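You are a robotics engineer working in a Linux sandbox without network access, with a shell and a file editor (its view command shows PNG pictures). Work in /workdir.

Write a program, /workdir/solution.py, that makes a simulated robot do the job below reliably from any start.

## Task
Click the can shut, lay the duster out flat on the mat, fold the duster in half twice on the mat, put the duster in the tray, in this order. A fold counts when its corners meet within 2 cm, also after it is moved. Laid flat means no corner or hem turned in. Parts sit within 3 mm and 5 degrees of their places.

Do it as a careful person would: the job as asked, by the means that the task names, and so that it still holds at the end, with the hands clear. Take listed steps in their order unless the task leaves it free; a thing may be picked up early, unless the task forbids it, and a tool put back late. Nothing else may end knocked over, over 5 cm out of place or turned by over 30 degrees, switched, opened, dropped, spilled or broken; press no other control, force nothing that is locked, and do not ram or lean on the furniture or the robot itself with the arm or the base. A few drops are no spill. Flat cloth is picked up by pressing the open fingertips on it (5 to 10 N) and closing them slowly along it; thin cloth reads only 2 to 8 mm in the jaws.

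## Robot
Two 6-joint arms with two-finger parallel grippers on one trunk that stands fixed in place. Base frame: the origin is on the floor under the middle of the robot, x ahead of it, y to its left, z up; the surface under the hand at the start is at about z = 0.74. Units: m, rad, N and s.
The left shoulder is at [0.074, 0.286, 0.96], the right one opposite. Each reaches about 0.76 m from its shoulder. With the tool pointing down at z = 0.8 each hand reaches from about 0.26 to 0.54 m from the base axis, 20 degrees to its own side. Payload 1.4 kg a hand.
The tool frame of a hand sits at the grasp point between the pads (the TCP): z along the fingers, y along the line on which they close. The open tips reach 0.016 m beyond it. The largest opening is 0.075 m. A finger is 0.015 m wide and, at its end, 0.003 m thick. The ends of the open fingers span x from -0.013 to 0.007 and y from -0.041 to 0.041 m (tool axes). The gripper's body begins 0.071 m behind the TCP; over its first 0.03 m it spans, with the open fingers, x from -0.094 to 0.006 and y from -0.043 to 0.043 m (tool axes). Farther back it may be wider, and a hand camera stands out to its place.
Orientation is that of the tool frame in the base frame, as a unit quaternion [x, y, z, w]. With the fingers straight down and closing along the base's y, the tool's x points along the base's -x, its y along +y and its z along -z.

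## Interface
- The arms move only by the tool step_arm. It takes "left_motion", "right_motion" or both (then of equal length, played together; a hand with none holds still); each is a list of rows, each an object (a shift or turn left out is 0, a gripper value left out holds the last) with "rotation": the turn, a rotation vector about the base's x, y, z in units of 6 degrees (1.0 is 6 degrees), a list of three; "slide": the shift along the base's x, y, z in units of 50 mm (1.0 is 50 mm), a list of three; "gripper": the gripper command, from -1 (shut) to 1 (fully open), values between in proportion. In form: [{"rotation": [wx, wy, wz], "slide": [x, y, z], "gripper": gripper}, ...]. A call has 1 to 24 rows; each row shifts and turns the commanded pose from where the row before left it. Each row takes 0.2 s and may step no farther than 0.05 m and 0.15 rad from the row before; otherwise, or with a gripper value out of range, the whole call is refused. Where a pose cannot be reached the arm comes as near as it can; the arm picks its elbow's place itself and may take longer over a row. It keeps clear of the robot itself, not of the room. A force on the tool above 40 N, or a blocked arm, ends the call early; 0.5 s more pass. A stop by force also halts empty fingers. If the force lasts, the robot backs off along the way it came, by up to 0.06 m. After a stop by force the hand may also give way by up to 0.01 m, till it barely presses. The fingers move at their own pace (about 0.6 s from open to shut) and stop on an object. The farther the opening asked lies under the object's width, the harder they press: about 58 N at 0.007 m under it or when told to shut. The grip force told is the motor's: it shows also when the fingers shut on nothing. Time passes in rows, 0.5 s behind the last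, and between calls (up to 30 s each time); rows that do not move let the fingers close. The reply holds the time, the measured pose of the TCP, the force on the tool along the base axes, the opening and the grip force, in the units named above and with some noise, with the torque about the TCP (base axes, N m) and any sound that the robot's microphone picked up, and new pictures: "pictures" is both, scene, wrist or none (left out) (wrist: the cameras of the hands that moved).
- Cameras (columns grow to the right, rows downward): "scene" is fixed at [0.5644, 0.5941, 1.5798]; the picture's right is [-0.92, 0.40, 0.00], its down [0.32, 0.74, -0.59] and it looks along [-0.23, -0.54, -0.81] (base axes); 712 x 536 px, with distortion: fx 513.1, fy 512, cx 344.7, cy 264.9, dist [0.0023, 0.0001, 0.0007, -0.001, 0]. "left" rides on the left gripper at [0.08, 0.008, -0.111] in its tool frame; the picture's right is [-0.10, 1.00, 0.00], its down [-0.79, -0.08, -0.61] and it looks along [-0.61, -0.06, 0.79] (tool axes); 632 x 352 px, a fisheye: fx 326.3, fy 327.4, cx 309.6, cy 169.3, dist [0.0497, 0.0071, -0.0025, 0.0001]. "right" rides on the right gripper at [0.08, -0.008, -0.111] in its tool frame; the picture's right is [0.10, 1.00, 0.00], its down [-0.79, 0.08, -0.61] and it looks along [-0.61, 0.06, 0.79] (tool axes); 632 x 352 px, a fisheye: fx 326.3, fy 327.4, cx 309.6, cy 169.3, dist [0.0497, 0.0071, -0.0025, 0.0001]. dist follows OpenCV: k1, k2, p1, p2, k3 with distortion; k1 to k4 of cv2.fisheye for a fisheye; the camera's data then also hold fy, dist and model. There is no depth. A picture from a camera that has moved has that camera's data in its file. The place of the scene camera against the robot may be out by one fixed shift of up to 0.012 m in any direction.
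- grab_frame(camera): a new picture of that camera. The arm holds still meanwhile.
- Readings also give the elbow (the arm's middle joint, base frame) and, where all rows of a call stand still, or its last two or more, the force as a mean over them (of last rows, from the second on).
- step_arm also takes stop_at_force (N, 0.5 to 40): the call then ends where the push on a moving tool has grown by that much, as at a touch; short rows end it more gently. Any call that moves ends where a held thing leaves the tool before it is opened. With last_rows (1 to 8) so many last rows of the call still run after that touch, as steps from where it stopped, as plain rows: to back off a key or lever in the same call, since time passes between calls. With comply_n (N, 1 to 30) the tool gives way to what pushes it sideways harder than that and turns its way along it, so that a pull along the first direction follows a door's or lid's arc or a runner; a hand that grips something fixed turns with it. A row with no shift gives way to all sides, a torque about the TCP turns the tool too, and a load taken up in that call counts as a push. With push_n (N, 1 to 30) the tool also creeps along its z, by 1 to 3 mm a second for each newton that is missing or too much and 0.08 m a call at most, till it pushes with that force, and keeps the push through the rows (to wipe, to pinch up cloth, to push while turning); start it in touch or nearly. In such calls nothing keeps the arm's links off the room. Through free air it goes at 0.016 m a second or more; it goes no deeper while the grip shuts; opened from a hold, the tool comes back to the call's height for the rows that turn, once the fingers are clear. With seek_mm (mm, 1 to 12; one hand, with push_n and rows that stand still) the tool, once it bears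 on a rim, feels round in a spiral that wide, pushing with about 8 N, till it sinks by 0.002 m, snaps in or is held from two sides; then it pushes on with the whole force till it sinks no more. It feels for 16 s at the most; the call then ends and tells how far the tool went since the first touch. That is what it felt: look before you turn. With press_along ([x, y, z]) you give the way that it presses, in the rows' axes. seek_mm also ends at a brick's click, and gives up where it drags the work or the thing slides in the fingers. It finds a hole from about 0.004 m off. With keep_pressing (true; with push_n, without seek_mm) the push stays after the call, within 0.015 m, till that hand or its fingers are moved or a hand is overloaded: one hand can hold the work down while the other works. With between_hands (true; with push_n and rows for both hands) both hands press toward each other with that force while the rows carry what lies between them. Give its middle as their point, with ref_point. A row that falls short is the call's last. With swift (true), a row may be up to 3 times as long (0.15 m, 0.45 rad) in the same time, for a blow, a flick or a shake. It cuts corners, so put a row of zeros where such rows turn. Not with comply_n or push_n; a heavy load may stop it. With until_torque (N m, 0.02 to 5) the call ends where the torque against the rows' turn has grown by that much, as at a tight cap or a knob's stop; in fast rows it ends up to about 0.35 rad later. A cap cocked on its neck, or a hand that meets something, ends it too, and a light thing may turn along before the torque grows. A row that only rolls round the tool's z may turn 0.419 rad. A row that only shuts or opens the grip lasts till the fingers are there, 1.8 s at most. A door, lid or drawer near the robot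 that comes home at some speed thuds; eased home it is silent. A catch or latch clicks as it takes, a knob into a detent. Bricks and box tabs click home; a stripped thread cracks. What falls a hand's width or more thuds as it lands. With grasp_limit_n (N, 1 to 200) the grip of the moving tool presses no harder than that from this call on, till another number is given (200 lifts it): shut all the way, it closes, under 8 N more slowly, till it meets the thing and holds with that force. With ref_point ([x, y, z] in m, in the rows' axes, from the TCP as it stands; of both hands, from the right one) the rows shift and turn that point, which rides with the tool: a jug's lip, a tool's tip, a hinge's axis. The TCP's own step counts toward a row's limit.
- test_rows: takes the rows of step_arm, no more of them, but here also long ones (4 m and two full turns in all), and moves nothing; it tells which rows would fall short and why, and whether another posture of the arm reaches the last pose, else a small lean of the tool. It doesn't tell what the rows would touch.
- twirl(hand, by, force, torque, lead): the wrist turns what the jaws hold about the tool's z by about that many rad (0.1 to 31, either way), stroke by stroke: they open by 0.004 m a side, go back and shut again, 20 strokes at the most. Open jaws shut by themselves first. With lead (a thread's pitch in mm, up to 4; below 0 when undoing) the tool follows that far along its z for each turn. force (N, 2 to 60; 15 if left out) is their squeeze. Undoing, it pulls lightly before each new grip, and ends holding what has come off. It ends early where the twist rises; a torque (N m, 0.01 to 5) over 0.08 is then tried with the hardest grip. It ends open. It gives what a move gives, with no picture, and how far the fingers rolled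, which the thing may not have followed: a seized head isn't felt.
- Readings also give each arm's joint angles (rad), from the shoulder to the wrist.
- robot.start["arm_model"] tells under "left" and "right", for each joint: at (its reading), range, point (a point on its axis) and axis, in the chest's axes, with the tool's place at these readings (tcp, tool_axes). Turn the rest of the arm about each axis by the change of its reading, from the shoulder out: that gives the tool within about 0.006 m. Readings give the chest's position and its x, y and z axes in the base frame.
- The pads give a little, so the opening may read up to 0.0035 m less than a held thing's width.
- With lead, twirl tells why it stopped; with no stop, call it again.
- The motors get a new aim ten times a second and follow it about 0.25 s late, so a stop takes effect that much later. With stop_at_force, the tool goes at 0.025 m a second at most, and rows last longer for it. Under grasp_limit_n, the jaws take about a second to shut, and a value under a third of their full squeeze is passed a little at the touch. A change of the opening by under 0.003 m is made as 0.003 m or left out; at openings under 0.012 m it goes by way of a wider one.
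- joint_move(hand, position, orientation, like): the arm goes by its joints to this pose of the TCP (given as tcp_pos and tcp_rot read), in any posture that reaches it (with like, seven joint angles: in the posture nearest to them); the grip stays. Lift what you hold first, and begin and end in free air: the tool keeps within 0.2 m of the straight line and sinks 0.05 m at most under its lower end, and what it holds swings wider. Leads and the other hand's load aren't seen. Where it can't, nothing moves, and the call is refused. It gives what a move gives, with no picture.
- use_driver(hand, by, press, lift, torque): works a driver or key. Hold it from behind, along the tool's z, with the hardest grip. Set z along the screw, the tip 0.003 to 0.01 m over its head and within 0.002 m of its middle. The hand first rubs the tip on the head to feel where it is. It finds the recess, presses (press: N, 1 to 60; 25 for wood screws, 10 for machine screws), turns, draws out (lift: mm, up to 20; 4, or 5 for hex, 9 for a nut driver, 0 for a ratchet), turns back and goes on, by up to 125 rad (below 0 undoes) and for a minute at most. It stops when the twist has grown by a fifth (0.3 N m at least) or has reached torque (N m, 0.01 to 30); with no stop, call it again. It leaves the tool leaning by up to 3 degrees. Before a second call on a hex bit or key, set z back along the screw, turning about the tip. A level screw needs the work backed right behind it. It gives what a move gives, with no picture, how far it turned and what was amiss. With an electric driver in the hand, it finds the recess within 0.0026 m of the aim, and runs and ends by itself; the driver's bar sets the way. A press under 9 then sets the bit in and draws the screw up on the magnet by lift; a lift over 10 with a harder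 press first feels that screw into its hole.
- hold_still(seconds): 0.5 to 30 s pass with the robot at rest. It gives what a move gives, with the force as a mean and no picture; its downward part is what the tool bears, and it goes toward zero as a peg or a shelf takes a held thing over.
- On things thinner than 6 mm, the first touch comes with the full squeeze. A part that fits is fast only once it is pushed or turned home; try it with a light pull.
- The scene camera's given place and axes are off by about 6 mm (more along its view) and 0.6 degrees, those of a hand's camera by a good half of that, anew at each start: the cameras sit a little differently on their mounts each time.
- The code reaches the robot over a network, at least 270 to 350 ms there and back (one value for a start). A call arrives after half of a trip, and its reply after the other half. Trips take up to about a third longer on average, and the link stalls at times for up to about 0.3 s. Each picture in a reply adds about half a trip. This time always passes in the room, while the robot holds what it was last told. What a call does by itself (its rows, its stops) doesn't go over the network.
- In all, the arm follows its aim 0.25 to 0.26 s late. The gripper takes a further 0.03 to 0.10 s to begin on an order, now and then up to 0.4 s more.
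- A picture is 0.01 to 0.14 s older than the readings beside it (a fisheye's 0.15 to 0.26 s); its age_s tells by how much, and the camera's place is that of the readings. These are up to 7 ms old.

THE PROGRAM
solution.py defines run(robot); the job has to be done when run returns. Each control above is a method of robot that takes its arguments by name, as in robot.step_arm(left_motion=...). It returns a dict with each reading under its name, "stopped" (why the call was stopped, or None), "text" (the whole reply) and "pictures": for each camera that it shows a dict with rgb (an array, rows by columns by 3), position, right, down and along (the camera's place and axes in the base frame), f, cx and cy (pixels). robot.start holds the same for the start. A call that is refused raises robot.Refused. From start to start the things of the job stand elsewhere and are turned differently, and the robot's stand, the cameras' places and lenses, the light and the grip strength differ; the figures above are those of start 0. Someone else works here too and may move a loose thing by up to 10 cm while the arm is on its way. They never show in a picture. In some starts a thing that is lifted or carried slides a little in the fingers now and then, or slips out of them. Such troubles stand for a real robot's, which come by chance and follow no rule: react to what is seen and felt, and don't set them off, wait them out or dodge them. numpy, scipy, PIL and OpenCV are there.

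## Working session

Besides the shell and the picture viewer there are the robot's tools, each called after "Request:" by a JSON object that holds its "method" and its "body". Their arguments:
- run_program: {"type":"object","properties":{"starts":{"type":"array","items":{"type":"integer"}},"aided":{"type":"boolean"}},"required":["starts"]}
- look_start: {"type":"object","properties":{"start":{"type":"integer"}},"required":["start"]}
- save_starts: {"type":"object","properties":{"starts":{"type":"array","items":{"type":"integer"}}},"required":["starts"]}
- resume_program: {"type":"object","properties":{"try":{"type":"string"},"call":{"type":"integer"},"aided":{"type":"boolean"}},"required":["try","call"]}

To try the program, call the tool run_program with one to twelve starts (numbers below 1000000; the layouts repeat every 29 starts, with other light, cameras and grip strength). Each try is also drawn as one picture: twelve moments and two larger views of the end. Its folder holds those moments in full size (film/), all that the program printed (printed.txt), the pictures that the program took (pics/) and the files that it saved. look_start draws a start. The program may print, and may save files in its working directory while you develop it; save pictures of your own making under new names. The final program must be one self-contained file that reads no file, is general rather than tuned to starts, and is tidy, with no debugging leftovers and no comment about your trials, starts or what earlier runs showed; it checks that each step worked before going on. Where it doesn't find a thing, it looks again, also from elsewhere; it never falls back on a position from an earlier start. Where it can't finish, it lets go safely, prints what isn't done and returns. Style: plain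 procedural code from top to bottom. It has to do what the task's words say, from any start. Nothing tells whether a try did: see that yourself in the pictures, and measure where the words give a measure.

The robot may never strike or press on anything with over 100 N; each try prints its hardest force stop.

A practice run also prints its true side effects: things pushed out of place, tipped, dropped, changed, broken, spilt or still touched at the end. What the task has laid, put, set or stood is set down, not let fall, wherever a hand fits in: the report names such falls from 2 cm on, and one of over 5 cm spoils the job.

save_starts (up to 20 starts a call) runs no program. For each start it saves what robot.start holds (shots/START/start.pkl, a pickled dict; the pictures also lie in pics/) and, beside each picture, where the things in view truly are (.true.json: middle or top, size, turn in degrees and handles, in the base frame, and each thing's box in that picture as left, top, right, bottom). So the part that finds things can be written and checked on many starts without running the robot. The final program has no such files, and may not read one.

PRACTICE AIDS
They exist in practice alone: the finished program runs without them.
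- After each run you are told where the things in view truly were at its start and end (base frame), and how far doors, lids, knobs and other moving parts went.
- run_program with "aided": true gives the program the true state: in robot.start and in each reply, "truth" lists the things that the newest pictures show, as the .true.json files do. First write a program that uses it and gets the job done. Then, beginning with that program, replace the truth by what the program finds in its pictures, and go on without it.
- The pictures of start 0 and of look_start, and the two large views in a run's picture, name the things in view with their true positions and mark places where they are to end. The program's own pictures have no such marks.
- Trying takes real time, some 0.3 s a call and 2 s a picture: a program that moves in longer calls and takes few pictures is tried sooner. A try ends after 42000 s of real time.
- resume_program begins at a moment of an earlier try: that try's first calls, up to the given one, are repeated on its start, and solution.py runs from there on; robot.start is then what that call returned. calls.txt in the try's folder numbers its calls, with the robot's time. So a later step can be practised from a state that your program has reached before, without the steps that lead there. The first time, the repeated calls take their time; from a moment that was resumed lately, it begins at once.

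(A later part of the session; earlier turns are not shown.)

View /workdir/tmp/a.png

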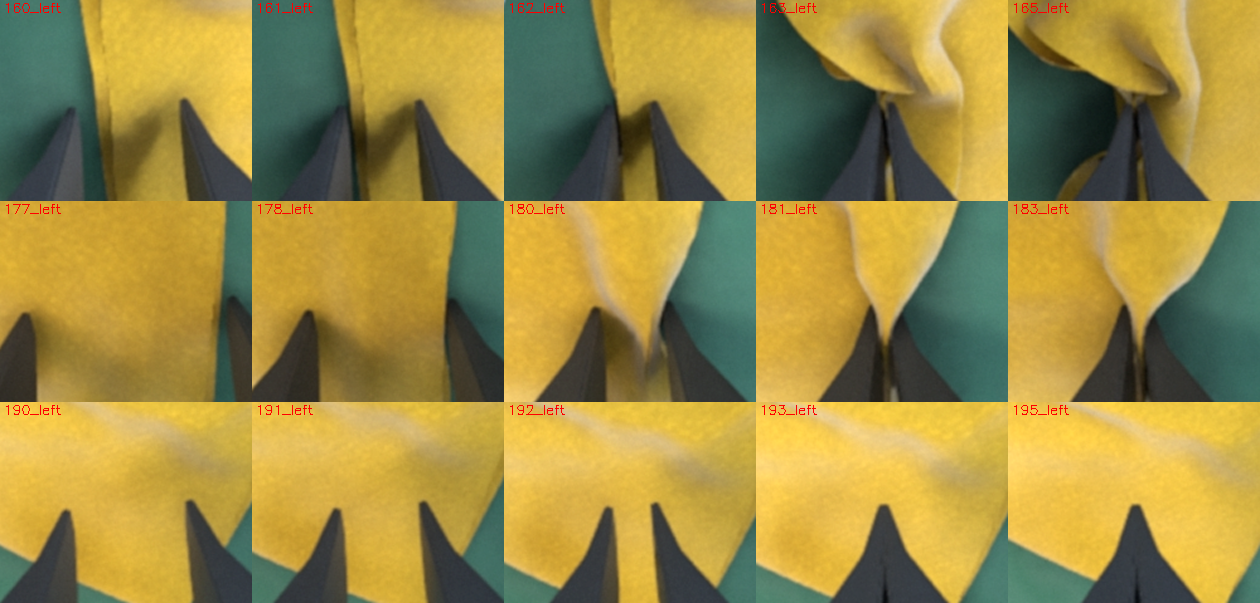

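```bash
cd /workdir/dev; wc -l *.py; cat core.py
```

```text
    23 b2.py
   124 base.py
   115 can.py
   161 cloth.py
   559 core.py
    10 crop.py
    48 dbg.py
    20 e1.py
    13 e10.py
    40 e11.py
    29 e12.py
    39 e13.py
    48 e14.py
     8 e15.py
    13 e16.py
     4 e17.py
    15 e18.py
    31 e19.py
    19 e2.py
     8 e20.py
    17 e21.py
    12 e22.py
    33 e23.py
    10 e24.py
     5 e25.py
    20 e26.py
    27 e3.py
    16 e4.py
    21 e5.py
    21 e6.py
    10 e7.py
    28 e8.py
    14 e9.py
   172 fold.py
   131 fold_old.py
   171 fold_two.py
    23 laid.py
    11 last.py
    51 off.py
    76 see.py
    17 sheet.py
     7 t1.py
     8 t2.py
     5 t3.py
    96 things.py
    67 tray.py
    51 vis0.py
     4 x.py
  2451 total
import cv2
import numpy as np
from scipy.optimize import least_squares
from scipy.spatial.transform import Rotation

HANDS = ("left", "right")
SIDE = {"left": 1.0, "right": -1.0}
OTHER = {"left": "right", "right": "left"}
UP = np.array([0.0, 0.0, 1.0])
TABLE = 0.74
OPEN = 0.075
DOWN_TOOL = np.diag([-1.0, 1.0, -1.0])
TIP = np.array([0.003, 0.0, 0.016])
ERROR_TERMS = 24

S = {}


# ---------------------------------------------------------------- geometry

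def unit(v):
    v = np.asarray(v, float)
    return v / (np.linalg.norm(v) + 1e-12)


def length(v):
    return float(np.linalg.norm(v))


def rot(v):
    return cv2.Rodrigues(np.asarray(v, float))[0]


def rotvec(R):
    return Rotation.from_matrix(R).as_rotvec()


def heading(v):
    return float(np.degrees(np.arctan2(v[1], v[0])))


def direction(degrees):
    return np.array([np.cos(np.radians(degrees)), np.sin(np.radians(degrees))])


def wrap(degrees, period=360.0):
    return (degrees + period / 2) % period - period / 2


def above(xy, level):
    return np.array([xy[0], xy[1], TABLE + level])


# ---------------------------------------------------------------- arm model

def tool(yaw, pitch=0.0):
    """Fingers down, turned by yaw and leaning forward by pitch (degrees)."""
    return rot([0, 0, np.radians(yaw)]) @ rot([0, -np.radians(pitch), 0]) @ DOWN_TOOL


def shoulder(hand):
    return np.array([0.06, 0.3 * SIDE[hand], 0.96])


def arm_chain(hand, p, R):
    """Joint points and axes for a TCP pose, and how far it is from the arm's limits."""
    upper, fore = 0.264, 0.2523
    wrist = p - 0.044 * R[:, 0] - 0.1663 * R[:, 2]
    w = wrist - shoulder(hand)
    Z = rot([0, 0, np.arctan2(w[1], w[0])])
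    M = Z.T @ R @ DOWN_TOOL
    pitch, side, roll = np.arctan2(M[0, 2], M[2, 2]), -np.arcsin(np.clip(M[1, 2], -1, 1)), np.arctan2(M[1, 0], M[1, 1])
    x, z = np.hypot(w[0], w[1]) - 0.02 + 0.074 * np.sin(pitch), w[2] + 0.074 * np.cos(pitch)
    span = np.hypot(x, z)
    bend = np.arccos(np.clip((span ** 2 - upper ** 2 - fore ** 2) / (2 * upper * fore), -1, 1))
    lift = np.arctan2(x, z) - np.arctan2(fore * np.sin(bend), upper + fore * np.cos(bend))
    elbow = bend + 0.2402
    room = min((upper + fore - span) * 8, 3.054 - elbow, 1.536 - abs(pitch + np.pi - lift - elbow),
               1.536 - abs(side), 2.059 - abs(roll), lift + 1.2)
    P = Z @ rot([0, pitch, 0])
    top = shoulder(hand) + 0.02 * Z[:, 0]
    points = [shoulder(hand), top, top + upper * Z @ [np.sin(lift), 0, np.cos(lift)], wrist + 0.074 * P[:, 2], wrist, wrist]
    return np.array(points), np.array([UP, Z[:, 1], Z[:, 1], Z[:, 1], P[:, 0], R[:, 2]]), room


def error_basis(hand, p, R):
    """Turn and shift of the tool for each kind of error: joint zeros, mounts, sag and link lengths."""
    points, axes, _ = arm_chain(hand, p, R)
    joint = np.c_[axes, np.cross(axes, p - points)]
    sag = np.sum(axes * np.cross(p - 0.04 * R[:, 0] - 0.13 * R[:, 2] - points, -UP), axis=1)
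    eye, none = np.eye(3), np.zeros((3, 3))
    links = np.diff(points[1:5], axis=0)
    return np.vstack([0.03 * joint,
                      0.012 * np.c_[eye, np.cross(eye, p - points[0])][:2], 0.007 * np.c_[none, eye],
                      0.008 * np.c_[R.T, none], 0.005 * np.c_[none, R.T],
                      0.1 * (joint * sag[:, None])[1:5],
                      0.003 * np.c_[none, links / np.linalg.norm(links, axis=1, keepdims=True)]]).T


def read_pose(hand, reply=None):
    reply = reply or S["reply"]
    return np.array(reply[hand + "_tcp_pos"], float), Rotation.from_quat(reply[hand + "_tcp_rot"]).as_matrix()


def to_true(hand, p, R):
    """Where the fingertips truly are when the arm reads this pose."""
    e = error_basis(hand, p, R) @ S["error"][hand]
    R = rot(e[:3]) @ R
    return p + e[3:] + R @ (TIP + S["tip"][hand]), R


def to_read(hand, tip, R):
    p, Q = tip - R @ TIP, R
    for _ in range(3):
        e = error_basis(hand, p, Q) @ S["error"][hand]
        p, Q = tip - e[3:] - R @ (TIP + S["tip"][hand]), rot(-e[:3]) @ R
    return p, Q


def pose(hand):
    return to_true(hand, *read_pose(hand))


def aim(hand):
    return to_true(hand, *S["aim"][hand])


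def hand_points(tip, R, width):
    """Points on the fingers, the gripper's body and, last, the camera."""
    fingers = [(x, side * (width / 2 + 0.003 + 0.27 * s), -s) for s in (0, 0.015, 0.03, 0.05, 0.07) for side in (-1, 1)
               for x in (0.004, -0.006 - 0.45 * s, -0.016 - 0.9 * s)]
    body = [(x, y, -s) for x in (0.005, -0.045, -0.097) for y in (-0.05, 0, 0.05) for s in (0.087, 0.13, 0.18)]
    return tip + np.array(fingers + body + [(0.04, 0, -0.135), (0.08, 0, -0.121)]) @ R.T


def clearance(points, posts):
    """The least distance from points to upright posts given by their tops."""
    d = points[:, None] - posts[None]
    d[..., 2] = np.maximum(d[..., 2], 0)
    return float(np.sqrt((d ** 2).sum(2).min())) if len(posts) else 1.0


def margin(hand, tip, R):
    """How easily a pose is reached: below 0 not at all, from 0.2 on freely. The robot's own beam and post count."""
    p, Q = to_read(hand, np.asarray(tip, float), R)
    points = hand_points(p + Q @ TIP, Q, OPEN)
    beam = np.maximum(points[:, 0] - 0.172, points[:, 2] - 0.86).min()
    post = length((points[-1] - shoulder(hand))[:2]) - 0.095
    return min(arm_chain(hand, p, Q)[2], 16 * beam, 16 * post)


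def easiest(hand, tip, turns):
    """The first of these turns that the arm reaches with ease, or else the best."""
    tip, best = np.asarray(tip, float), None
    for R in turns:
        room = min(margin(hand, tip, R), 0.2)
        if best is None or room > best[0]:
            best = room, R
        if room >= 0.2:
            break
    return tip, best[1]


def posed(hand, tip, yaw, lean=0.0, most=35.0):
    """A pose at this point with both fingertips level, leaning as nearly as it can by lean."""
    return easiest(hand, tip, (tool(yaw, pitch) for pitch in sorted(np.arange(-20, most + 0.1, 2.5), key=lambda pitch: abs(pitch - lean))))


def reaching(hand, tip, R):
    """A pose at this point, turned like R but leaning away from the shoulder as far as the arm needs."""
    outward = heading(tip - shoulder(hand))
    return easiest(hand, tip, (tool(outward, tilt) @ tool(outward).T @ R for tilt in np.arange(0, 70, 2.5)))


# ---------------------------------------------------------------- motion

def line(hand, start, goal, step=0.03, rows=None):
    """Poses along a straight way; the wrist rolls the way round that it can."""
    (p0, R0), (p1, R1) = start, goal
    y0, y1 = (heading(p - shoulder(hand)) + wrap(heading(R[:, 1]) - 90 - heading(p - shoulder(hand))) for p, R in (start, goal))
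    L0, L1 = tool(y0).T @ R0, tool(y1).T @ R1
    lean = rotvec(L1 @ L0.T)
    rows = rows or max(1, int(np.ceil(max(length(p1 - p0) / step, np.hypot(length(lean), np.radians(y1 - y0)) / 0.13))))
    return [(p0 + (p1 - p0) * t, tool(y0 + (y1 - y0) * t) @ rot(lean * t) @ L0) for t in np.arange(1, rows + 1) / rows]


def play(paths, widths=None, **options):
    """Send true fingertip poses, one a row (None holds still), with the openings wanted in each row."""
    widths = widths or {}
    count = max(len(path) for path in paths.values())
    for first in range(0, count, 24):
        motions, last = {}, min(count, first + 24)
        for hand, path in paths.items():
            rows = motions[hand + "_motion"] = []
            for k in range(first, last):
                p0, R0 = S["aim"][hand]
                p, R = to_read(hand, *path[k]) if k < len(path) and path[k] is not None else (p0, R0)
                slide, turn = p - p0, rotvec(R @ R0.T)
                slide, turn = slide * min(1, 0.0495 / (length(slide) + 1e-9)), turn * min(1, 0.148 / (length(turn) + 1e-9))
                rows.append({"slide": (slide / 0.05).tolist(), "rotation": (turn / np.radians(6)).tolist()})
                if hand in widths:
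                    width = np.atleast_1d(widths[hand])
                    rows[-1]["gripper"] = float(np.clip(2 * width[min(k, len(width) - 1)] / OPEN - 1, -1, 1))
                S["aim"][hand] = p0 + slide, rot(turn) @ R0
        extra = {k: v for k, v in options.items() if k != "pictures" or last == count}
        S["reply"] = S["robot"].step_arm(**motions, **extra)
        S["heard"] += str(S["reply"].get("heard") or "")
        short = [hand for hand in paths if S["reply"]["stopped"] or hand + " hand out of reach" in S["reply"]["text"]]
        for hand in short:
            S["aim"][hand] = read_pose(hand)
        if short:
            return False
        if "push_n" in options:
            for hand in paths:
                S["aim"][hand][0][2] = read_pose(hand)[0][2] - options["push_n"] / 800
    return True


def move(goals, step=0.04, widths=None, rest=0, **options):
    """Straight lines to the goals, all hands arriving together."""
    starts = {hand: aim(hand) for hand in goals}
    rows = max(len(line(hand, starts[hand], goals[hand], step)) for hand in goals)
    return play({hand: line(hand, starts[hand], goals[hand], rows=rows) + [None] * rest for hand in goals}, widths, **options)


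def shift(hands, offset, step=0.03, **options):
    return move({hand: (aim(hand)[0] + offset, aim(hand)[1]) for hand in hands}, step, **options)


def grip(hands, widths, **options):
    return play({hand: [None] * len(widths) for hand in hands}, {hand: widths for hand in hands}, **options)


def opening(hand):
    return S["reply"][hand + "_opening"]


def height(hand):
    return pose(hand)[0][2] - TABLE


def settle(places, tolerance=0.002, tries=3, loose=0.008):
    """Make up for the joints' friction till the fingertips read at these places."""
    for _ in range(tries):
        off = {hand: places[hand] - pose(hand)[0] for hand in places}
        if not tolerance < max(map(length, off.values())) < 0.03:
            break
        move({hand: (aim(hand)[0] + off[hand], aim(hand)[1]) for hand in places}, rest=1)
    return max(length(places[hand] - pose(hand)[0]) for hand in places) < loose


def lower(goals, **options):
    """Come down the last few centimetres onto the goals, straight from above."""
    move({hand: (p + 0.02 * UP, R) for hand, (p, R) in goals.items()}, 0.015, rest=1, **options)
    if not settle({hand: p + 0.018 * UP for hand, (p, R) in goals.items()}, 0.003, 2, loose=0.015):
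        return False
    return shift(goals, -0.016 * UP, 0.006, rest=1) and settle({hand: p for hand, (p, R) in goals.items()})


def travel(goals, level=0.12, widths=None, **options):
    """Go to the goals over the top of everything on the table."""
    paths = {}
    for hand, (p, R) in goals.items():
        here = aim(hand)
        rise = (above(here[0], level), here[1]) if here[0][2] < TABLE + level - 0.01 else here
        over = (above(p, level), R) if p[2] < TABLE + level - 0.01 else (p, R)
        paths[hand] = line(hand, here, rise, 0.035) + line(hand, rise, over, 0.045) + line(hand, over, (p, R), 0.025) + [None] * 2
    arrived = play(paths, widths, **options)
    for hand, goal in goals.items():
        if length(pose(hand)[0] - aim(hand)[0]) > 0.012 and margin(hand, *goal) > 0.05:
            S["aim"][hand] = read_pose(hand)[0], S["aim"][hand][1]
    return arrived


def shut(hands, rows=3, **options):
    """Close the fingers; true if each hand then holds something."""
    grip(hands, list(np.linspace(max(map(opening, hands)), 0, rows + 1)[1:]), **options)
    for _ in range(3):
        if S["reply"]["stopped"]:
            grip(hands, [0], **options)
    return holding(hands)


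def holding(hands):
    return all(opening(hand) > 0.0003 for hand in hands)


# ---------------------------------------------------------------- cameras

def lens(cam):
    return np.array([cam["f"], cam.get("fy", cam["f"])]), np.array([cam["cx"], cam["cy"]]), np.array(cam.get("dist", [0.0] * 5), float)


def rays(cam, pixels):
    """Unit rays through pixels, in the camera's own axes."""
    f, centre, dist = lens(cam)
    m = (np.asarray(pixels, float).reshape(-1, 2) - centre) / f
    if cam.get("model") == "fisheye":
        bent = angle = np.linalg.norm(m, axis=1) + 1e-9
        for _ in range(6):
            angle = bent / np.polyval(np.r_[dist[3::-1], 1], angle ** 2)
        return np.c_[m * (np.sin(angle) / bent)[:, None], np.cos(angle)]
    d = np.c_[cv2.undistortPoints(m[:, None], np.eye(3), dist)[:, 0], np.ones(len(m))] if len(m) else np.zeros((0, 3))
    return d / np.linalg.norm(d, axis=1, keepdims=True)


def pixels_of(cam, d):
    """Pixels of directions given in the camera's own axes."""
    f, centre, dist = lens(cam)
    if cam.get("model") == "fisheye":
        r = np.hypot(d[:, 0], d[:, 1]) + 1e-12
        angle = np.minimum(np.arctan2(r, d[:, 2]), 1.6)
        return d[:, :2] * (angle * np.polyval(np.r_[dist[3::-1], 1], angle ** 2) / r)[:, None] * f + centre
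    x, y = np.clip(d[:, :2] / np.maximum(d[:, 2:], 1e-3), -2, 2).T
    r2 = x * x + y * y
    k = 1 + dist[0] * r2 + dist[1] * r2 ** 2 + dist[4] * r2 ** 3
    return np.c_[x * k + 2 * dist[2] * x * y + dist[3] * (r2 + 2 * x * x),
                 y * k + 2 * dist[3] * x * y + dist[2] * (r2 + 2 * y * y)] * f + centre


def camera_pose(view, e=None):
    """The camera's true place and axes."""
    if e is None:
        e = view["basis"] @ S["error"][view["name"]]
    E = rot(e[:3])
    return view["pivot"] + e[3:] + E @ (view["position"] - view["pivot"]), E @ view["axes"]


def project(view, points):
    place, axes = camera_pose(view)
    return pixels_of(view, (np.asarray(points, float).reshape(-1, 3) - place) @ axes)


def on_plane(view, pixels, level=0.0):
    """Where pixels lie on a level plane at this height over the table."""
    place, axes = camera_pose(view)
    d = rays(view, pixels) @ axes.T
    return place[:2] + d[:, :2] * ((TABLE + level - place[2]) / np.minimum(d[:, 2], -0.02))[:, None]


def sample(image, pixels):
    q = np.asarray(pixels, np.float32)
    flat = q.reshape(len(q), -1, 2)
    return cv2.remap(image, flat, None, cv2.INTER_LINEAR, borderMode=cv2.BORDER_REPLICATE).reshape(q.shape[:-1] + image.shape[2:])


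def make_view(name, reply, picture):
    """A picture with what is needed to place it, in white-balanced log colours."""
    view = dict(picture, name=name, position=np.array(picture["position"], float))
    u, _, vt = np.linalg.svd(np.array([picture["right"], picture["down"], picture["along"]], float).T)
    view["axes"] = u @ vt
    if name == "scene":
        view["pivot"], view["basis"] = view["position"], np.diag([0.01] * 3 + [0.01] * 3)
    else:
        view["pivot"], view["tool"] = read_pose(name, reply)
        view["basis"], view["opening"] = error_basis(name, view["pivot"], view["tool"]), reply[name + "_opening"]
    x = cv2.GaussianBlur(picture["rgb"].astype(np.float32), (0, 0), 0.8) + 4
    top = x.max(2)
    pale = (x.min(2) > 0.75 * top) & (top > np.percentile(top, 60)) & (top < 250)
    if name not in S["white"] and pale.sum() > 2000:
        S["white"][name] = np.median(x[pale], axis=0)
    white = S["white"].get(name, np.ones(3, np.float32))
    view["log"] = np.log(x * (white.mean() / white)).astype(np.float32)
    return view


def colour(log, name):
    r, g, b = log.transpose(2, 0, 1)
    if name == "green":
        return (g - r > 0.3) & (g - b > 0.08)
    if name == "greenish":
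        return (g - r > 0.08) & (g - b > 0.06)
    if name == "blue":
        return (b - r > 0.55) & (b - g > 0.35)
    return (r - b > 0.33) & (r - g > 0.03) & (r - g < 0.6) & (g - b > 0.17)


def overhead(view, centre, half, level, cell):
    """The picture spread on a level plane: the places of the cells, their colours and which of them it covers."""
    steps = np.arange(-half, half, cell)
    grid = np.stack(np.meshgrid(steps, steps, indexing="ij"), -1) + centre[:2]
    pixels = project(view, np.c_[grid.reshape(-1, 2), np.full(len(steps) ** 2, TABLE + level)]).reshape(grid.shape)
    return grid, sample(view["log"], pixels), np.all((pixels > 1) & (pixels < np.array(view["log"].shape[1::-1]) - 2), axis=-1)


def blobs(mask, smallest):
    """The connected parts of a mask, largest first."""
    count, labels, stats, _ = cv2.connectedComponentsWithStats(mask.astype(np.uint8))
    return [labels == i for i in np.argsort(-stats[1:, 4]) + 1 if stats[i, 4] >= smallest]


def tidy(mask, size=3):
    return cv2.morphologyEx(mask.astype(np.uint8), cv2.MORPH_OPEN, np.ones((size, size), np.uint8)) > 0


def outline(mask):
    """Border pixels of a mask, and the outward direction at each."""
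    contours, _ = cv2.findContours(mask.astype(np.uint8), cv2.RETR_LIST, cv2.CHAIN_APPROX_NONE)
    if not contours:
        return np.zeros((0, 2)), np.zeros((0, 2))
    p = np.vstack(contours)[:, 0]
    soft = cv2.GaussianBlur(mask.astype(np.float32), (0, 0), 2.5)
    n = -np.c_[cv2.Sobel(soft, -1, 1, 0)[p[:, 1], p[:, 0]], cv2.Sobel(soft, -1, 0, 1)[p[:, 1], p[:, 0]]]
    inside = (p.min(1) > 5) & (p[:, 0] < mask.shape[1] - 6) & (p[:, 1] < mask.shape[0] - 6)
    return p[inside].astype(float), (n / (np.linalg.norm(n, axis=1, keepdims=True) + 1e-9))[inside]


def table_border(view, mask):
    """Exact pixels of a dark mask's border where the pale table lies behind it."""
    p, n = outline(mask)
    if not len(p):
        return p
    t = np.arange(-3, 5.1, 0.5)
    r, g, b = sample(view["log"], p[:, None] + n[:, None] * t[:, None]).transpose(2, 0, 1)
    good = (np.abs(r - g)[:, -1] < 0.1) & (np.abs(b - g)[:, -1] < 0.12) & (r[:, -1] - r[:, 0] > 0.7)
    v = np.exp(r)
    share = np.clip((v[:, -1:] - v) / (v[:, -1:] - v[:, :1] + 1e-6), 0, 1)
    return (p + n * (t[0] - 0.25 + 0.5 * share.sum(1))[:, None])[good]


# ---------------------------------------------------------------- calibration on the mat's edges

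def mat_corners(mat=None):
    x, y, turn, a, b = S["mat"] if mat is None else mat
    return np.array([[a, b], [-a, b], [-a, -b], [a, -b]]) @ rot([0, 0, turn])[:2, :2].T + [x, y]


def mat_pixels(view):
    parts = blobs(tidy(colour(view["log"], "green"), 5), 600)
    if not parts:
        return np.zeros((0, 2))
    return table_border(view, np.any([m for m in parts if m.sum() > 0.2 * parts[0].sum()], axis=0))


def edge_misfit(view, x, sides=None):
    """Pixel distances from the seen mat edge to the model; x is the camera's error, then the mat."""
    place, axes = camera_pose(view, x[:6])
    d = view["edge"] @ axes.T
    a = np.c_[mat_corners(x[6:]), np.full(4, TABLE)] - place
    b = np.roll(a, -1, axis=0)
    n = np.cross(a, b)
    n /= np.linalg.norm(n, axis=1, keepdims=True)
    off = d @ n.T
    if sides is None:
        a, b = (v / np.linalg.norm(v, axis=1, keepdims=True) for v in (a, b))
        beyond = np.maximum(0, np.maximum(-d @ np.cross(n, a).T, -d @ np.cross(b, n).T))
        sides = np.argmin(np.hypot(off, beyond), axis=1)
    return off[np.arange(len(d)), sides] * view["f"], sides


def calibrate(scales=(3.0, 1.5)):
    """Fit the mat, the scene camera and both arms' errors to all mat edges seen so far."""
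    spans = {"scene": slice(5, 11), "left": slice(11, 11 + ERROR_TERMS), "right": slice(11 + ERROR_TERMS, None)}
    for scale in scales:
        x = np.r_[S["mat"], S["error"]["scene"], S["error"]["left"], S["error"]["right"]]
        prior = np.r_[np.full(5, 1 / 0.03 ** 2), np.ones(len(x) - 5)]
        H, g = np.diag(prior), prior * (x - np.r_[S["mat_seen"], np.zeros(len(x) - 5)])
        for view in S["edges"]:
            local = np.r_[view["basis"] @ S["error"][view["name"]], S["mat"]]
            r, sides = edge_misfit(view, local)
            J = np.array([edge_misfit(view, local + 1e-5 * e, sides)[0] - r for e in np.eye(11)]).T / 1e-5
            A = np.zeros((len(r), len(x)))
            A[:, :5], A[:, spans[view["name"]]] = J[:, 6:], J[:, :6] @ view["basis"]
            w = (2.0 if view["name"] == "scene" else 0.25) / (1 + (r / scale) ** 2)
            H, g = H + A.T @ (A * w[:, None]), g + A.T @ (w * r)
        x -= np.linalg.solve(H, g)
        S["mat"] = x[:5]
        S["error"] = {name: x[span] for name, span in spans.items()}


def remember_edges(view):
    edge = mat_pixels(view)
    if len(edge) >= 40:
        edge = edge[np.linspace(0, len(edge) - 1, 200 if view["name"] == "scene" else 48).astype(int)]
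        S["edges"].append(dict({k: view[k] for k in ("name", "position", "axes", "pivot", "basis", "f")}, edge=rays(view, edge)))


def views(learn=True):
    """The pictures of the last reply; the mat's edges in them refine the calibration."""
    found = {name: make_view(name, S["reply"], picture) for name, picture in S["reply"].get("pictures", {}).items()}
    if learn:
        for name in HANDS:
            if name in found:
                remember_edges(found[name])
        calibrate()
    return found


def look(name="scene"):
    return make_view(name, S["reply"], S["robot"].grab_frame(camera=name)["pictures"][name])


def find_fingertips(hand, shots):
    """How far the fingertips lie from where the hand's camera expects them."""
    view = shots[0]
    bright = np.max([2.5 * np.exp(v["log"].max(2)) - 1.5 * np.exp(v["log"].min(2)) for v in shots], axis=0)

    def expected(offset):
        tips = view["pivot"] + (offset + [[0.0065, -0.0388, 0.0135], [0.0065, 0.0388, 0.0135]]) @ view["tool"].T
        return pixels_of(view, (tips - view["position"]) @ view["axes"])

    seen = []
    for u, v in np.round(expected(np.zeros(3))).astype(int):
        patch = cv2.resize(bright[v - 30:v + 45, u - 30:u + 30], None, fx=4, fy=4, interpolation=cv2.INTER_LINEAR)
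        dark = blobs(patch < 0.6 * np.percentile(patch, 5) + 0.4 * np.percentile(patch, 50), 1000)
        if not dark or dark[0][0].any():
            return np.zeros(3)
        rows, columns = np.nonzero(dark[0])
        seen.append([u - 30.4 + columns[rows < rows.min() + 8].mean() / 4, v - 30.4 + rows.min() / 4])
    fit = least_squares(lambda d: np.r_[(expected(d) - seen).ravel(), d / 0.008], np.zeros(3))
    return fit.x if length(fit.x) < 0.015 else np.zeros(3)


def begin(robot):
    S.clear()
    S.update(robot=robot, reply=robot.start, edges=[], white={}, heard="", tip={hand: np.zeros(3) for hand in HANDS},
             error={"scene": np.zeros(6), "left": np.zeros(ERROR_TERMS), "right": np.zeros(ERROR_TERMS)})
    S["aim"] = {hand: read_pose(hand) for hand in HANDS}


def find_mat(view):
    if len(mat_pixels(view)) < 200:
        return False
    points = on_plane(view, outline(blobs(tidy(colour(view["log"], "green"), 7), 1)[0])[0])
    centre, size, turn = cv2.minAreaRect(points.astype(np.float32))
    if abs(wrap(turn, 180)) > 45:
        size = size[::-1]
    S["mat"] = S["mat_seen"] = np.r_[centre, np.radians(wrap(turn, 90)), np.array(size) / 2]
    remember_edges(view)
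    calibrate((30, 10, 3))
    return True


def parked(hand):
    return np.array([0.22, 0.41 * SIDE[hand], 0.97]), tool(20 * SIDE[hand])


def park(hands=HANDS):
    travel({hand: parked(hand) for hand in hands}, widths={hand: OPEN for hand in hands})


def survey():
    """Find the mat, then view it with both hands to learn where the arms truly are."""
    park()
    if not find_mat(look()):
        return False
    x, y = S["mat"][:2]
    shots = {hand: [] for hand in HANDS}
    plan = [((-0.20, 0.20, 0.22), 35, 0), ((-0.02, 0.20, 0.13), 75, 10), ((-0.17, 0.13, 0.11), 5, 15), ((-0.10, 0.17, 0.20), 45, 25)]
    for (dx, dy, level), yaw, pitch in plan:
        move({hand: posed(hand, above((max(x + dx, 0.23), y + dy * SIDE[hand]), level), -yaw * SIDE[hand], pitch) for hand in HANDS},
             0.048, rest=2, pictures="wrist")
        for hand, view in views(False).items():
            shots[hand].append(view)
            remember_edges(view)
    calibrate((40, 20, 10, 5, 3, 1.5, 1.5))
    for hand in HANDS:
        S["tip"][hand] = find_fingertips(hand, shots[hand])
    return True
```

```bash
cd /workdir/dev; cat fold.py; echo ------; cat e25.py; echo ------; cat dbg.py; cat mk.sh
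```

```text
# ---------------------------------------------------------------- folding

WIDE = 0.036


def four_corners(view, centre, half, face=0.0, level=0.003):
    """The outline's tips toward near right, far right, far left and near left, and the share of their quadrangle that it fills."""
    border, sure = duster_border(view, centre, half, level)
    tips = corners_of(border, sure)
    if len(tips) < 4:
        return None, 0.0
    four = [max(tips, key=lambda c: c["tip"] @ direction(face + a)) for a in (-135, -45, 45, 135)]
    area = cv2.contourArea(np.float32([c["tip"] for c in four]))
    return four, cv2.contourArea(border.astype(np.float32)) / (area + 1e-9)


def abreast(centre, level, span, face):
    """Poses of both hands side by side, turned toward each other; close together they lean apart."""
    turns = {"left": tool(-35), "right": tool(35)} if span > 0.2 else {"left": rot([-0.42, 0, 0]) @ tool(-30), "right": tool(90, 33)}
    return {hand: reaching(hand, above(centre + side * span / 2 * direction(face + 90), level), rot(np.radians(face) * UP) @ turns[hand])
            for hand, side in SIDE.items()}


def sweep(hold, start, face, span, stops, **options):
    """Carry both hands, kept level, through these stops, each a way ahead of the start and a height."""
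    paths, last = {hand: [] for hand in HANDS}, {hand: aim(hand) for hand in HANDS}
    sag = {hand: last[hand][0][2] - pose(hand)[0][2] for hand in HANDS}
    for ahead, level in stops:
        goals = {hand: (p + (sag[hand] - min(sag.values())) * UP, R)
                 for hand, (p, R) in hold(start + ahead * direction(face), level, span, face).items()}
        rows = max(len(line(hand, last[hand], goals[hand], 0.025)) for hand in HANDS)
        for hand in HANDS:
            paths[hand] += line(hand, last[hand], goals[hand], rows=rows)
        last = goals
    play({hand: path + [None] * 2 for hand, path in paths.items()}, **options)


def lower_corner(view, hand, face):
    """The corner of the lower layer on this hand's side, or None."""
    side, held = SIDE[hand], on_plane(view, project(view, pose(hand)[0]))[0]
    tips = [c for c in corners_in(view, pose(hand)[0][:2], 0.11) if abs(wrap(c["inward"] - face + 45 * side)) < 30
            and 60 < c["angle"] < 125 and min(c["hems"]) > 0.02 and length(c["point"] - held) > 0.022]
    print(view["name"], hand, [(c["tip"], round(c["angle"]), round(c["blunt"] * 1000)) for c in tips])
    return min(tips, key=lambda c: c["tip"] @ direction(face - 45 * side))["tip"] if tips else None


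def release(hand):
    grip([hand], [0.016] * 3)
    move({hand: (aim(hand)[0] - 0.07 * aim(hand)[1][:, 2], aim(hand)[1])}, 0.015)


def lay_folded(start, face, span, bites, far):
    """Lay the hanging duster's lower half on the mat, then bring the held corners back onto its corners."""
    sweep(abreast, start, face, span, [(-0.05, 0.33)])
    sweep(abreast, start, face, span, [(-0.05, 0.3)]); pairs('hang')
    sweep(abreast, start, face, span, [(-0.05, 0.26), (0.04, 0.19), (far, 0.09), (0.14, 0.075)])
    tips = {hand: None for hand in HANDS}
    for ahead in (0.08, 0.05, 0.02):
        sweep(abreast, start, face, span, [(ahead, 0.04)], pictures="wrist")
        seen = views()
        for hand in HANDS:
            tip = lower_corner(seen[hand if span > 0.2 else "left"], hand, face)
            tips[hand] = tips[hand] if tip is None else tip
        if all(tip is not None for tip in tips.values()):
            break
    else:
        return False
    pairs('back')
    face = heading(tips["left"] - tips["right"]) - 90
    spots = {hand: tips[hand] + bites[hand] * direction(face - 45 * SIDE[hand]) for hand in HANDS}
    middle = spots["right"] + span / 2 * direction(face + 90)
    sweep(abreast, middle, face, span, [(0.0, 0.022)])
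    goals = abreast(middle, 0.01, span, face)
    settle({hand: p for hand, (p, R) in goals.items()}, 0.003, 2); grip(HANDS, [0], pictures="wrist"); pairs('over')
    release("right")
    park(["right"])
    R = facing("left", spots["left"], face - 45, flips=(0,))[1]
    move({"left": (above(spots["left"], 0.015), R)}, 0.01, rest=1)
    settle({"left": above(spots["left"], 0.007)}); grip(["left"], [0], pictures="wrist"); pairs('left over')
    release("left"); grip(["left"], [0.03], pictures="wrist"); pairs('left off')
    return True


def fold_first():
    face, middle = -60, (pose("left")[0] + pose("right")[0])[:2] / 2
    start = np.clip([0.42, 0.19], S["mat"][:2] - [0.02, 0.03], S["mat"][:2] + [0.02, 0.03]) - HEM / 4 * direction(face)
    move(abreast(middle + [0.05, 0], 0.15, 0.255, 0), 0.025)
    move(abreast(start, 0.31, 0.255, -25), 0.025)
    return lay_folded(start, face, 0.255, {"left": 0.012, "right": 0.012}, 0.215)


def find_end(spot, inward, yaw):
    """Look at an end of the folded duster from above; gives its right and left corners, seen from outside, or None."""
    view = hover("left", spot - 0.035 * direction(yaw), posed("left", above(spot, 0.1), yaw)[1], 0.13, OPEN)
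    ends = []
    for side in (-1, 1):
        near = spot + side * HEM / 4 * direction(inward + 90)
        tips = [c["tip"] for c in corners_in(view, spot, 0.14, 0.004) if abs(wrap(c["inward"] - inward + 45 * side)) < 30
                and 55 < c["angle"] < 125 and max(c["hems"]) > 0.02 and length(c["tip"] - near) < 0.05]
        ends.append(min(tips, key=lambda tip: tip @ direction(inward - 45 * side), default=None))
    print('end', ends)
    return None if any(tip is None for tip in ends) else ends


def scoop(spot, inward, yaw, layers):
    """With one finger on the mat before a hem and one on the cloth, push every layer up toward the second finger."""
    hand, way = "left", direction(inward)
    R = rot(-(0.001 + 0.0012 * layers) / WIDE * np.r_[direction(inward + 90), 0]) @ posed(hand, above(spot, 0), yaw)[1]
    start = spot + (WIDE / 2 - 0.007) * way
    travel({hand: (above(start - 0.01 * way, 0.04), R)}, 0.05, {hand: WIDE})
    if not lower({hand: (above(start, 0.01), R)}):
        return False
    grip([hand], [WIDE] * 5, **PRESS)
    for shut_by in (1 / 3, 2 / 3, 1):
        behind = (start - pose(hand)[0][:2]) @ way + shut_by * WIDE / 2
        move({hand: (aim(hand)[0] + np.r_[behind * way, 0], R)}, 0.004, {hand: (1 - shut_by) * WIDE}, rest=2, **PRESS)
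    shut([hand], 1)
    print(' scoop', (pose(hand)[0][:2] - spot) @ way, height(hand), opening(hand))
    return holding([hand])


def carry(start, way, yaw, stops, **options):
    """Take the left hand through these stops, each a way from the start and a height."""
    path, last = [], aim("left")
    for ahead, level in stops:
        goal = posed("left", above(start + ahead * way, level), yaw)
        path, last = path + line("left", last, goal, 0.018), goal
    return play({"left": path + [None] * 2}, **options)


def fold_again(near, far):
    """Take the strip's near end by its middle and carry it over onto the far end."""
    face = heading(far - near)
    yaw = face - 90
    ends = [find_end(far, face + 180, yaw), find_end(near, face, yaw)]
    if None in ends:
        return False
    (d, c), (b, a) = ends
    inward, back = heading(a - b) - 90, heading(d - c) - 90
    if not scoop(a + 0.065 * unit(b - a), inward, inward - 90, 2):
        return False
    start = pose("left")[0][:2]
    bite, inset = (start - a) @ direction(inward), (start - a) @ unit(b - a)
    end = d + inset * unit(c - d) - bite * direction(back)
    way, far = unit(end - start), length(end - start)
    carry(start, way, inward - 90, [(0.02, 0.035)], pictures="wrist"); pairs('lifted')
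    carry(start, way, back - 90, [(0.07, 0.085), (far / 2, 0.1), (far - 0.06, 0.07), (far - 0.01, 0.025)], pictures="wrist"); pairs('coming')
    settle({"left": above(end, 0.012)}, 0.003, 2); grip(["left"], [0], pictures="wrist"); pairs('over')
    grip(["left"], [0.02] * 4, pictures="wrist"); pairs('open')
    carry(end, way, back - 90, [(0.02, 0.01), (0.045, 0.01), (0.055, 0.09)], pictures="wrist"); pairs('swept')
    S["open_end"] = (c + d) / 2, back
    return True


def stow(spot, face):
    """Scoop up the open end of the folded duster, let it hang, and draw it into the tray."""
    hand, (middle, turn) = "left", S["tray"]
    view = hover(hand, spot, posed(hand, above(spot, 0.1), face - 90)[1], 0.09, OPEN)
    border, sure = duster_border(view, spot, 0.1, 0.004)
    along, across = (border - spot) @ direction(face), (border - spot) @ direction(face + 90)
    spot = spot + along[sure & (np.abs(across) < 0.015)].max() * direction(face); print(spot)
    if not scoop(spot, face + 180, face - 90, 4):
        return False
    carry(pose(hand)[0][:2], -direction(face), face - 90, [(0.02, 0.04)], pictures="wrist"); pairs('stack')
    carry(spot, -direction(face), face - 90, [(0.07, 0.1), (0.07, 0.17)], pictures="wrist"); pairs('lifted')
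    way = 90 + wrap(turn, 90)
    carry(middle, direction(way), way - 90, [(-0.05, 0.17)])
    carry(middle, direction(way), way - 90, [(-0.05, 0.135), (-0.01, 0.085), (0.04, 0.035), (0.048, 0.012)], pictures="wrist")
    pairs('in'); release(hand); grip([hand], [0.05], pictures="wrist")
    return True
------
def run(robot):
    restore(robot,'038_start5')
    c=true_corners(); face=heading(c[3]-c[2]); o=0.073*direction(face-90)
    print(fold_again(c[2,:2]+o,c[3,:2]+o)); park(); pairs('done'); keep()
    print(stow(*S['open_end'])); park(); pairs('stowed'); keep()
------
import time, pickle, os
np.set_printoptions(precision=3, suppress=True, linewidth=170)
T0 = time.time()
def truth(name="duster"):
    for cam in ("scene", "right", "left"):
        r = [t for t in S["robot"].grab_frame(camera=cam)["truth"] if t["name"] == name]
        if r: return r[0]
    return {"centre": None}
def frame():
    m = np.array([t for t in S["robot"].start["truth"] if t["name"] == "mat"][0]["top"]) if "off" not in S else None
    if m is not None: S["off"] = m
    return lambda p: np.r_[S["mat"][:2], 0] + (np.array(p) - S["off"] * [1, 1, 0]) @ rot([0, 0, S["mat"][2]]).T
def cloth(tag=""):
    t = truth(); c = frame()(t["own_corners"])
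    d = [round(float(np.linalg.norm(c[i] - c[j])), 3) for i, j in [(0, 1), (1, 2), (2, 3), (3, 0), (0, 2), (1, 3)]]
    print("%.0f" % S["reply"]["time"], tag, c.round(3).tolist(), t["lies_open"], t["top_z"], d)
    return c
def show(tag, hands=HANDS):
    r = S["reply"]
    print("%.0f %s" % (r["time"], tag), *["%s p%s aim%s f%s o%.4f" % (h[0], pose(h)[0], aim(h)[0], r[h + "_wrist_force"], r[h + "_opening"]) for h in hands], (r["stopped"] or "")[24:90])
def keep():
    pickle.dump({k: v for k, v in S.items() if k not in ("robot", "reply")}, open("state.pkl", "wb"))
def restore(robot, name):
    begin(robot); a = S["aim"]
    S.update(pickle.load(open("/workdir/runs/%s/state.pkl" % name, "rb"))); S["aim"] = a
def both(x,yc,w,h,yaw=25,step=0.025,least=15,**o):
    move({hd: posed(hd,above((x,yc+w/2*SIDE[hd]),h),-yaw*SIDE[hd],least,65) for hd in HANDS},step,**o)
def note(tag):
    c = frame()(truth()["own_corners"]); 
    print("%.0f"%S["reply"]["time"], tag, (c*100).round(0).astype(int).tolist(), *["%s%s %.1f"%(h[0],(pose(h)[0]*100).round(0).astype(int).tolist(),opening(h)*1000) for h in HANDS if opening(h)<0.03])
    return c
def dists(c): return [round(length(c[i]-c[j])*100) for i,j in [(0,1),(1,2),(2,3),(3,0),(0,2),(1,3)]]
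def startno(): return int(os.getcwd().split('start')[-1])
def true_corners(): return frame()(truth()['own_corners'])
def report(tag):
    t=truth(); c=frame()(t['own_corners']); print(tag,'open %.2f top %.3f'%(t['lies_open'],t['top_z']),dists(c)); return c,frame()(t['centre']),t['lies_open']
import sys
_play=play
def play(paths,widths=None,**o):
    ok=_play(paths,widths,**o); r=S['reply']; f=sys._getframe(1); names=[]
    while f and len(names)<3:
        if f.f_code.co_name not in ('move','shift','grip','<genexpr>'): names.append(f.f_code.co_name)
        f=f.f_back
    with open('log.txt','a') as out:
        print('%.0f'%r['time'],'<'.join(names[:2]),*['%s %s d%s y%.0f p%.0f r%.1f f%s o%.1f'%(h[0],np.round((pose(h)[0]-TABLE*UP)*1000).astype(int),np.round((aim(h)[0]-pose(h)[0])*1000).astype(int),heading(pose(h)[1][:,1])-90,np.degrees(np.arcsin(-pose(h)[1][2,0])),np.degrees(np.arcsin(pose(h)[1][2,1])),np.round(r[h+'_wrist_force']).astype(int),opening(h)*1000) for h in paths],'STOP '+r['stopped'][:110] if r['stopped'] else '',r.get('heard') or '',*[l[:150] for l in r['text'].split('\n') if not l.startswith(('left_','right_','left joints','right joints','time','chest','stopped','heard')) and 'picture' not in l and l.strip()],file=out)
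    return ok
def pairs(tag):
    t=truth(); c=frame()(t['own_corners']); print(tag,'open %.2f top %.3f'%(t['lies_open'],t['top_z']),((c-TABLE*UP)*1000).round().astype(int).tolist(),dists(c)); return c
#!/bin/bash
cd /workdir/dev; cat "$@" > ../solution.py; python3 - <<'P'
import ast,builtins,collections
src=open('/workdir/solution.py').read(); t=ast.parse(src)
c=collections.Counter(n.name for n in t.body if isinstance(n,ast.FunctionDef))
print('dups',[k for k,v in c.items() if v>1])
g={}; exec(src,g)
import symtable
def walk(s):
    for y in s.get_symbols():
        if y.is_global() and y.is_referenced() and y.get_name() not in g and not hasattr(builtins,y.get_name()): print('undefined',y.get_name(),'in',s.get_name())
        if s.get_type()=='function' and y.is_local() and y.get_name() in c: print('shadow',y.get_name(),'in',s.get_name())
    for k in s.get_children(): walk(k)
walk(symtable.symtable(src,'s','exec'))
P
```

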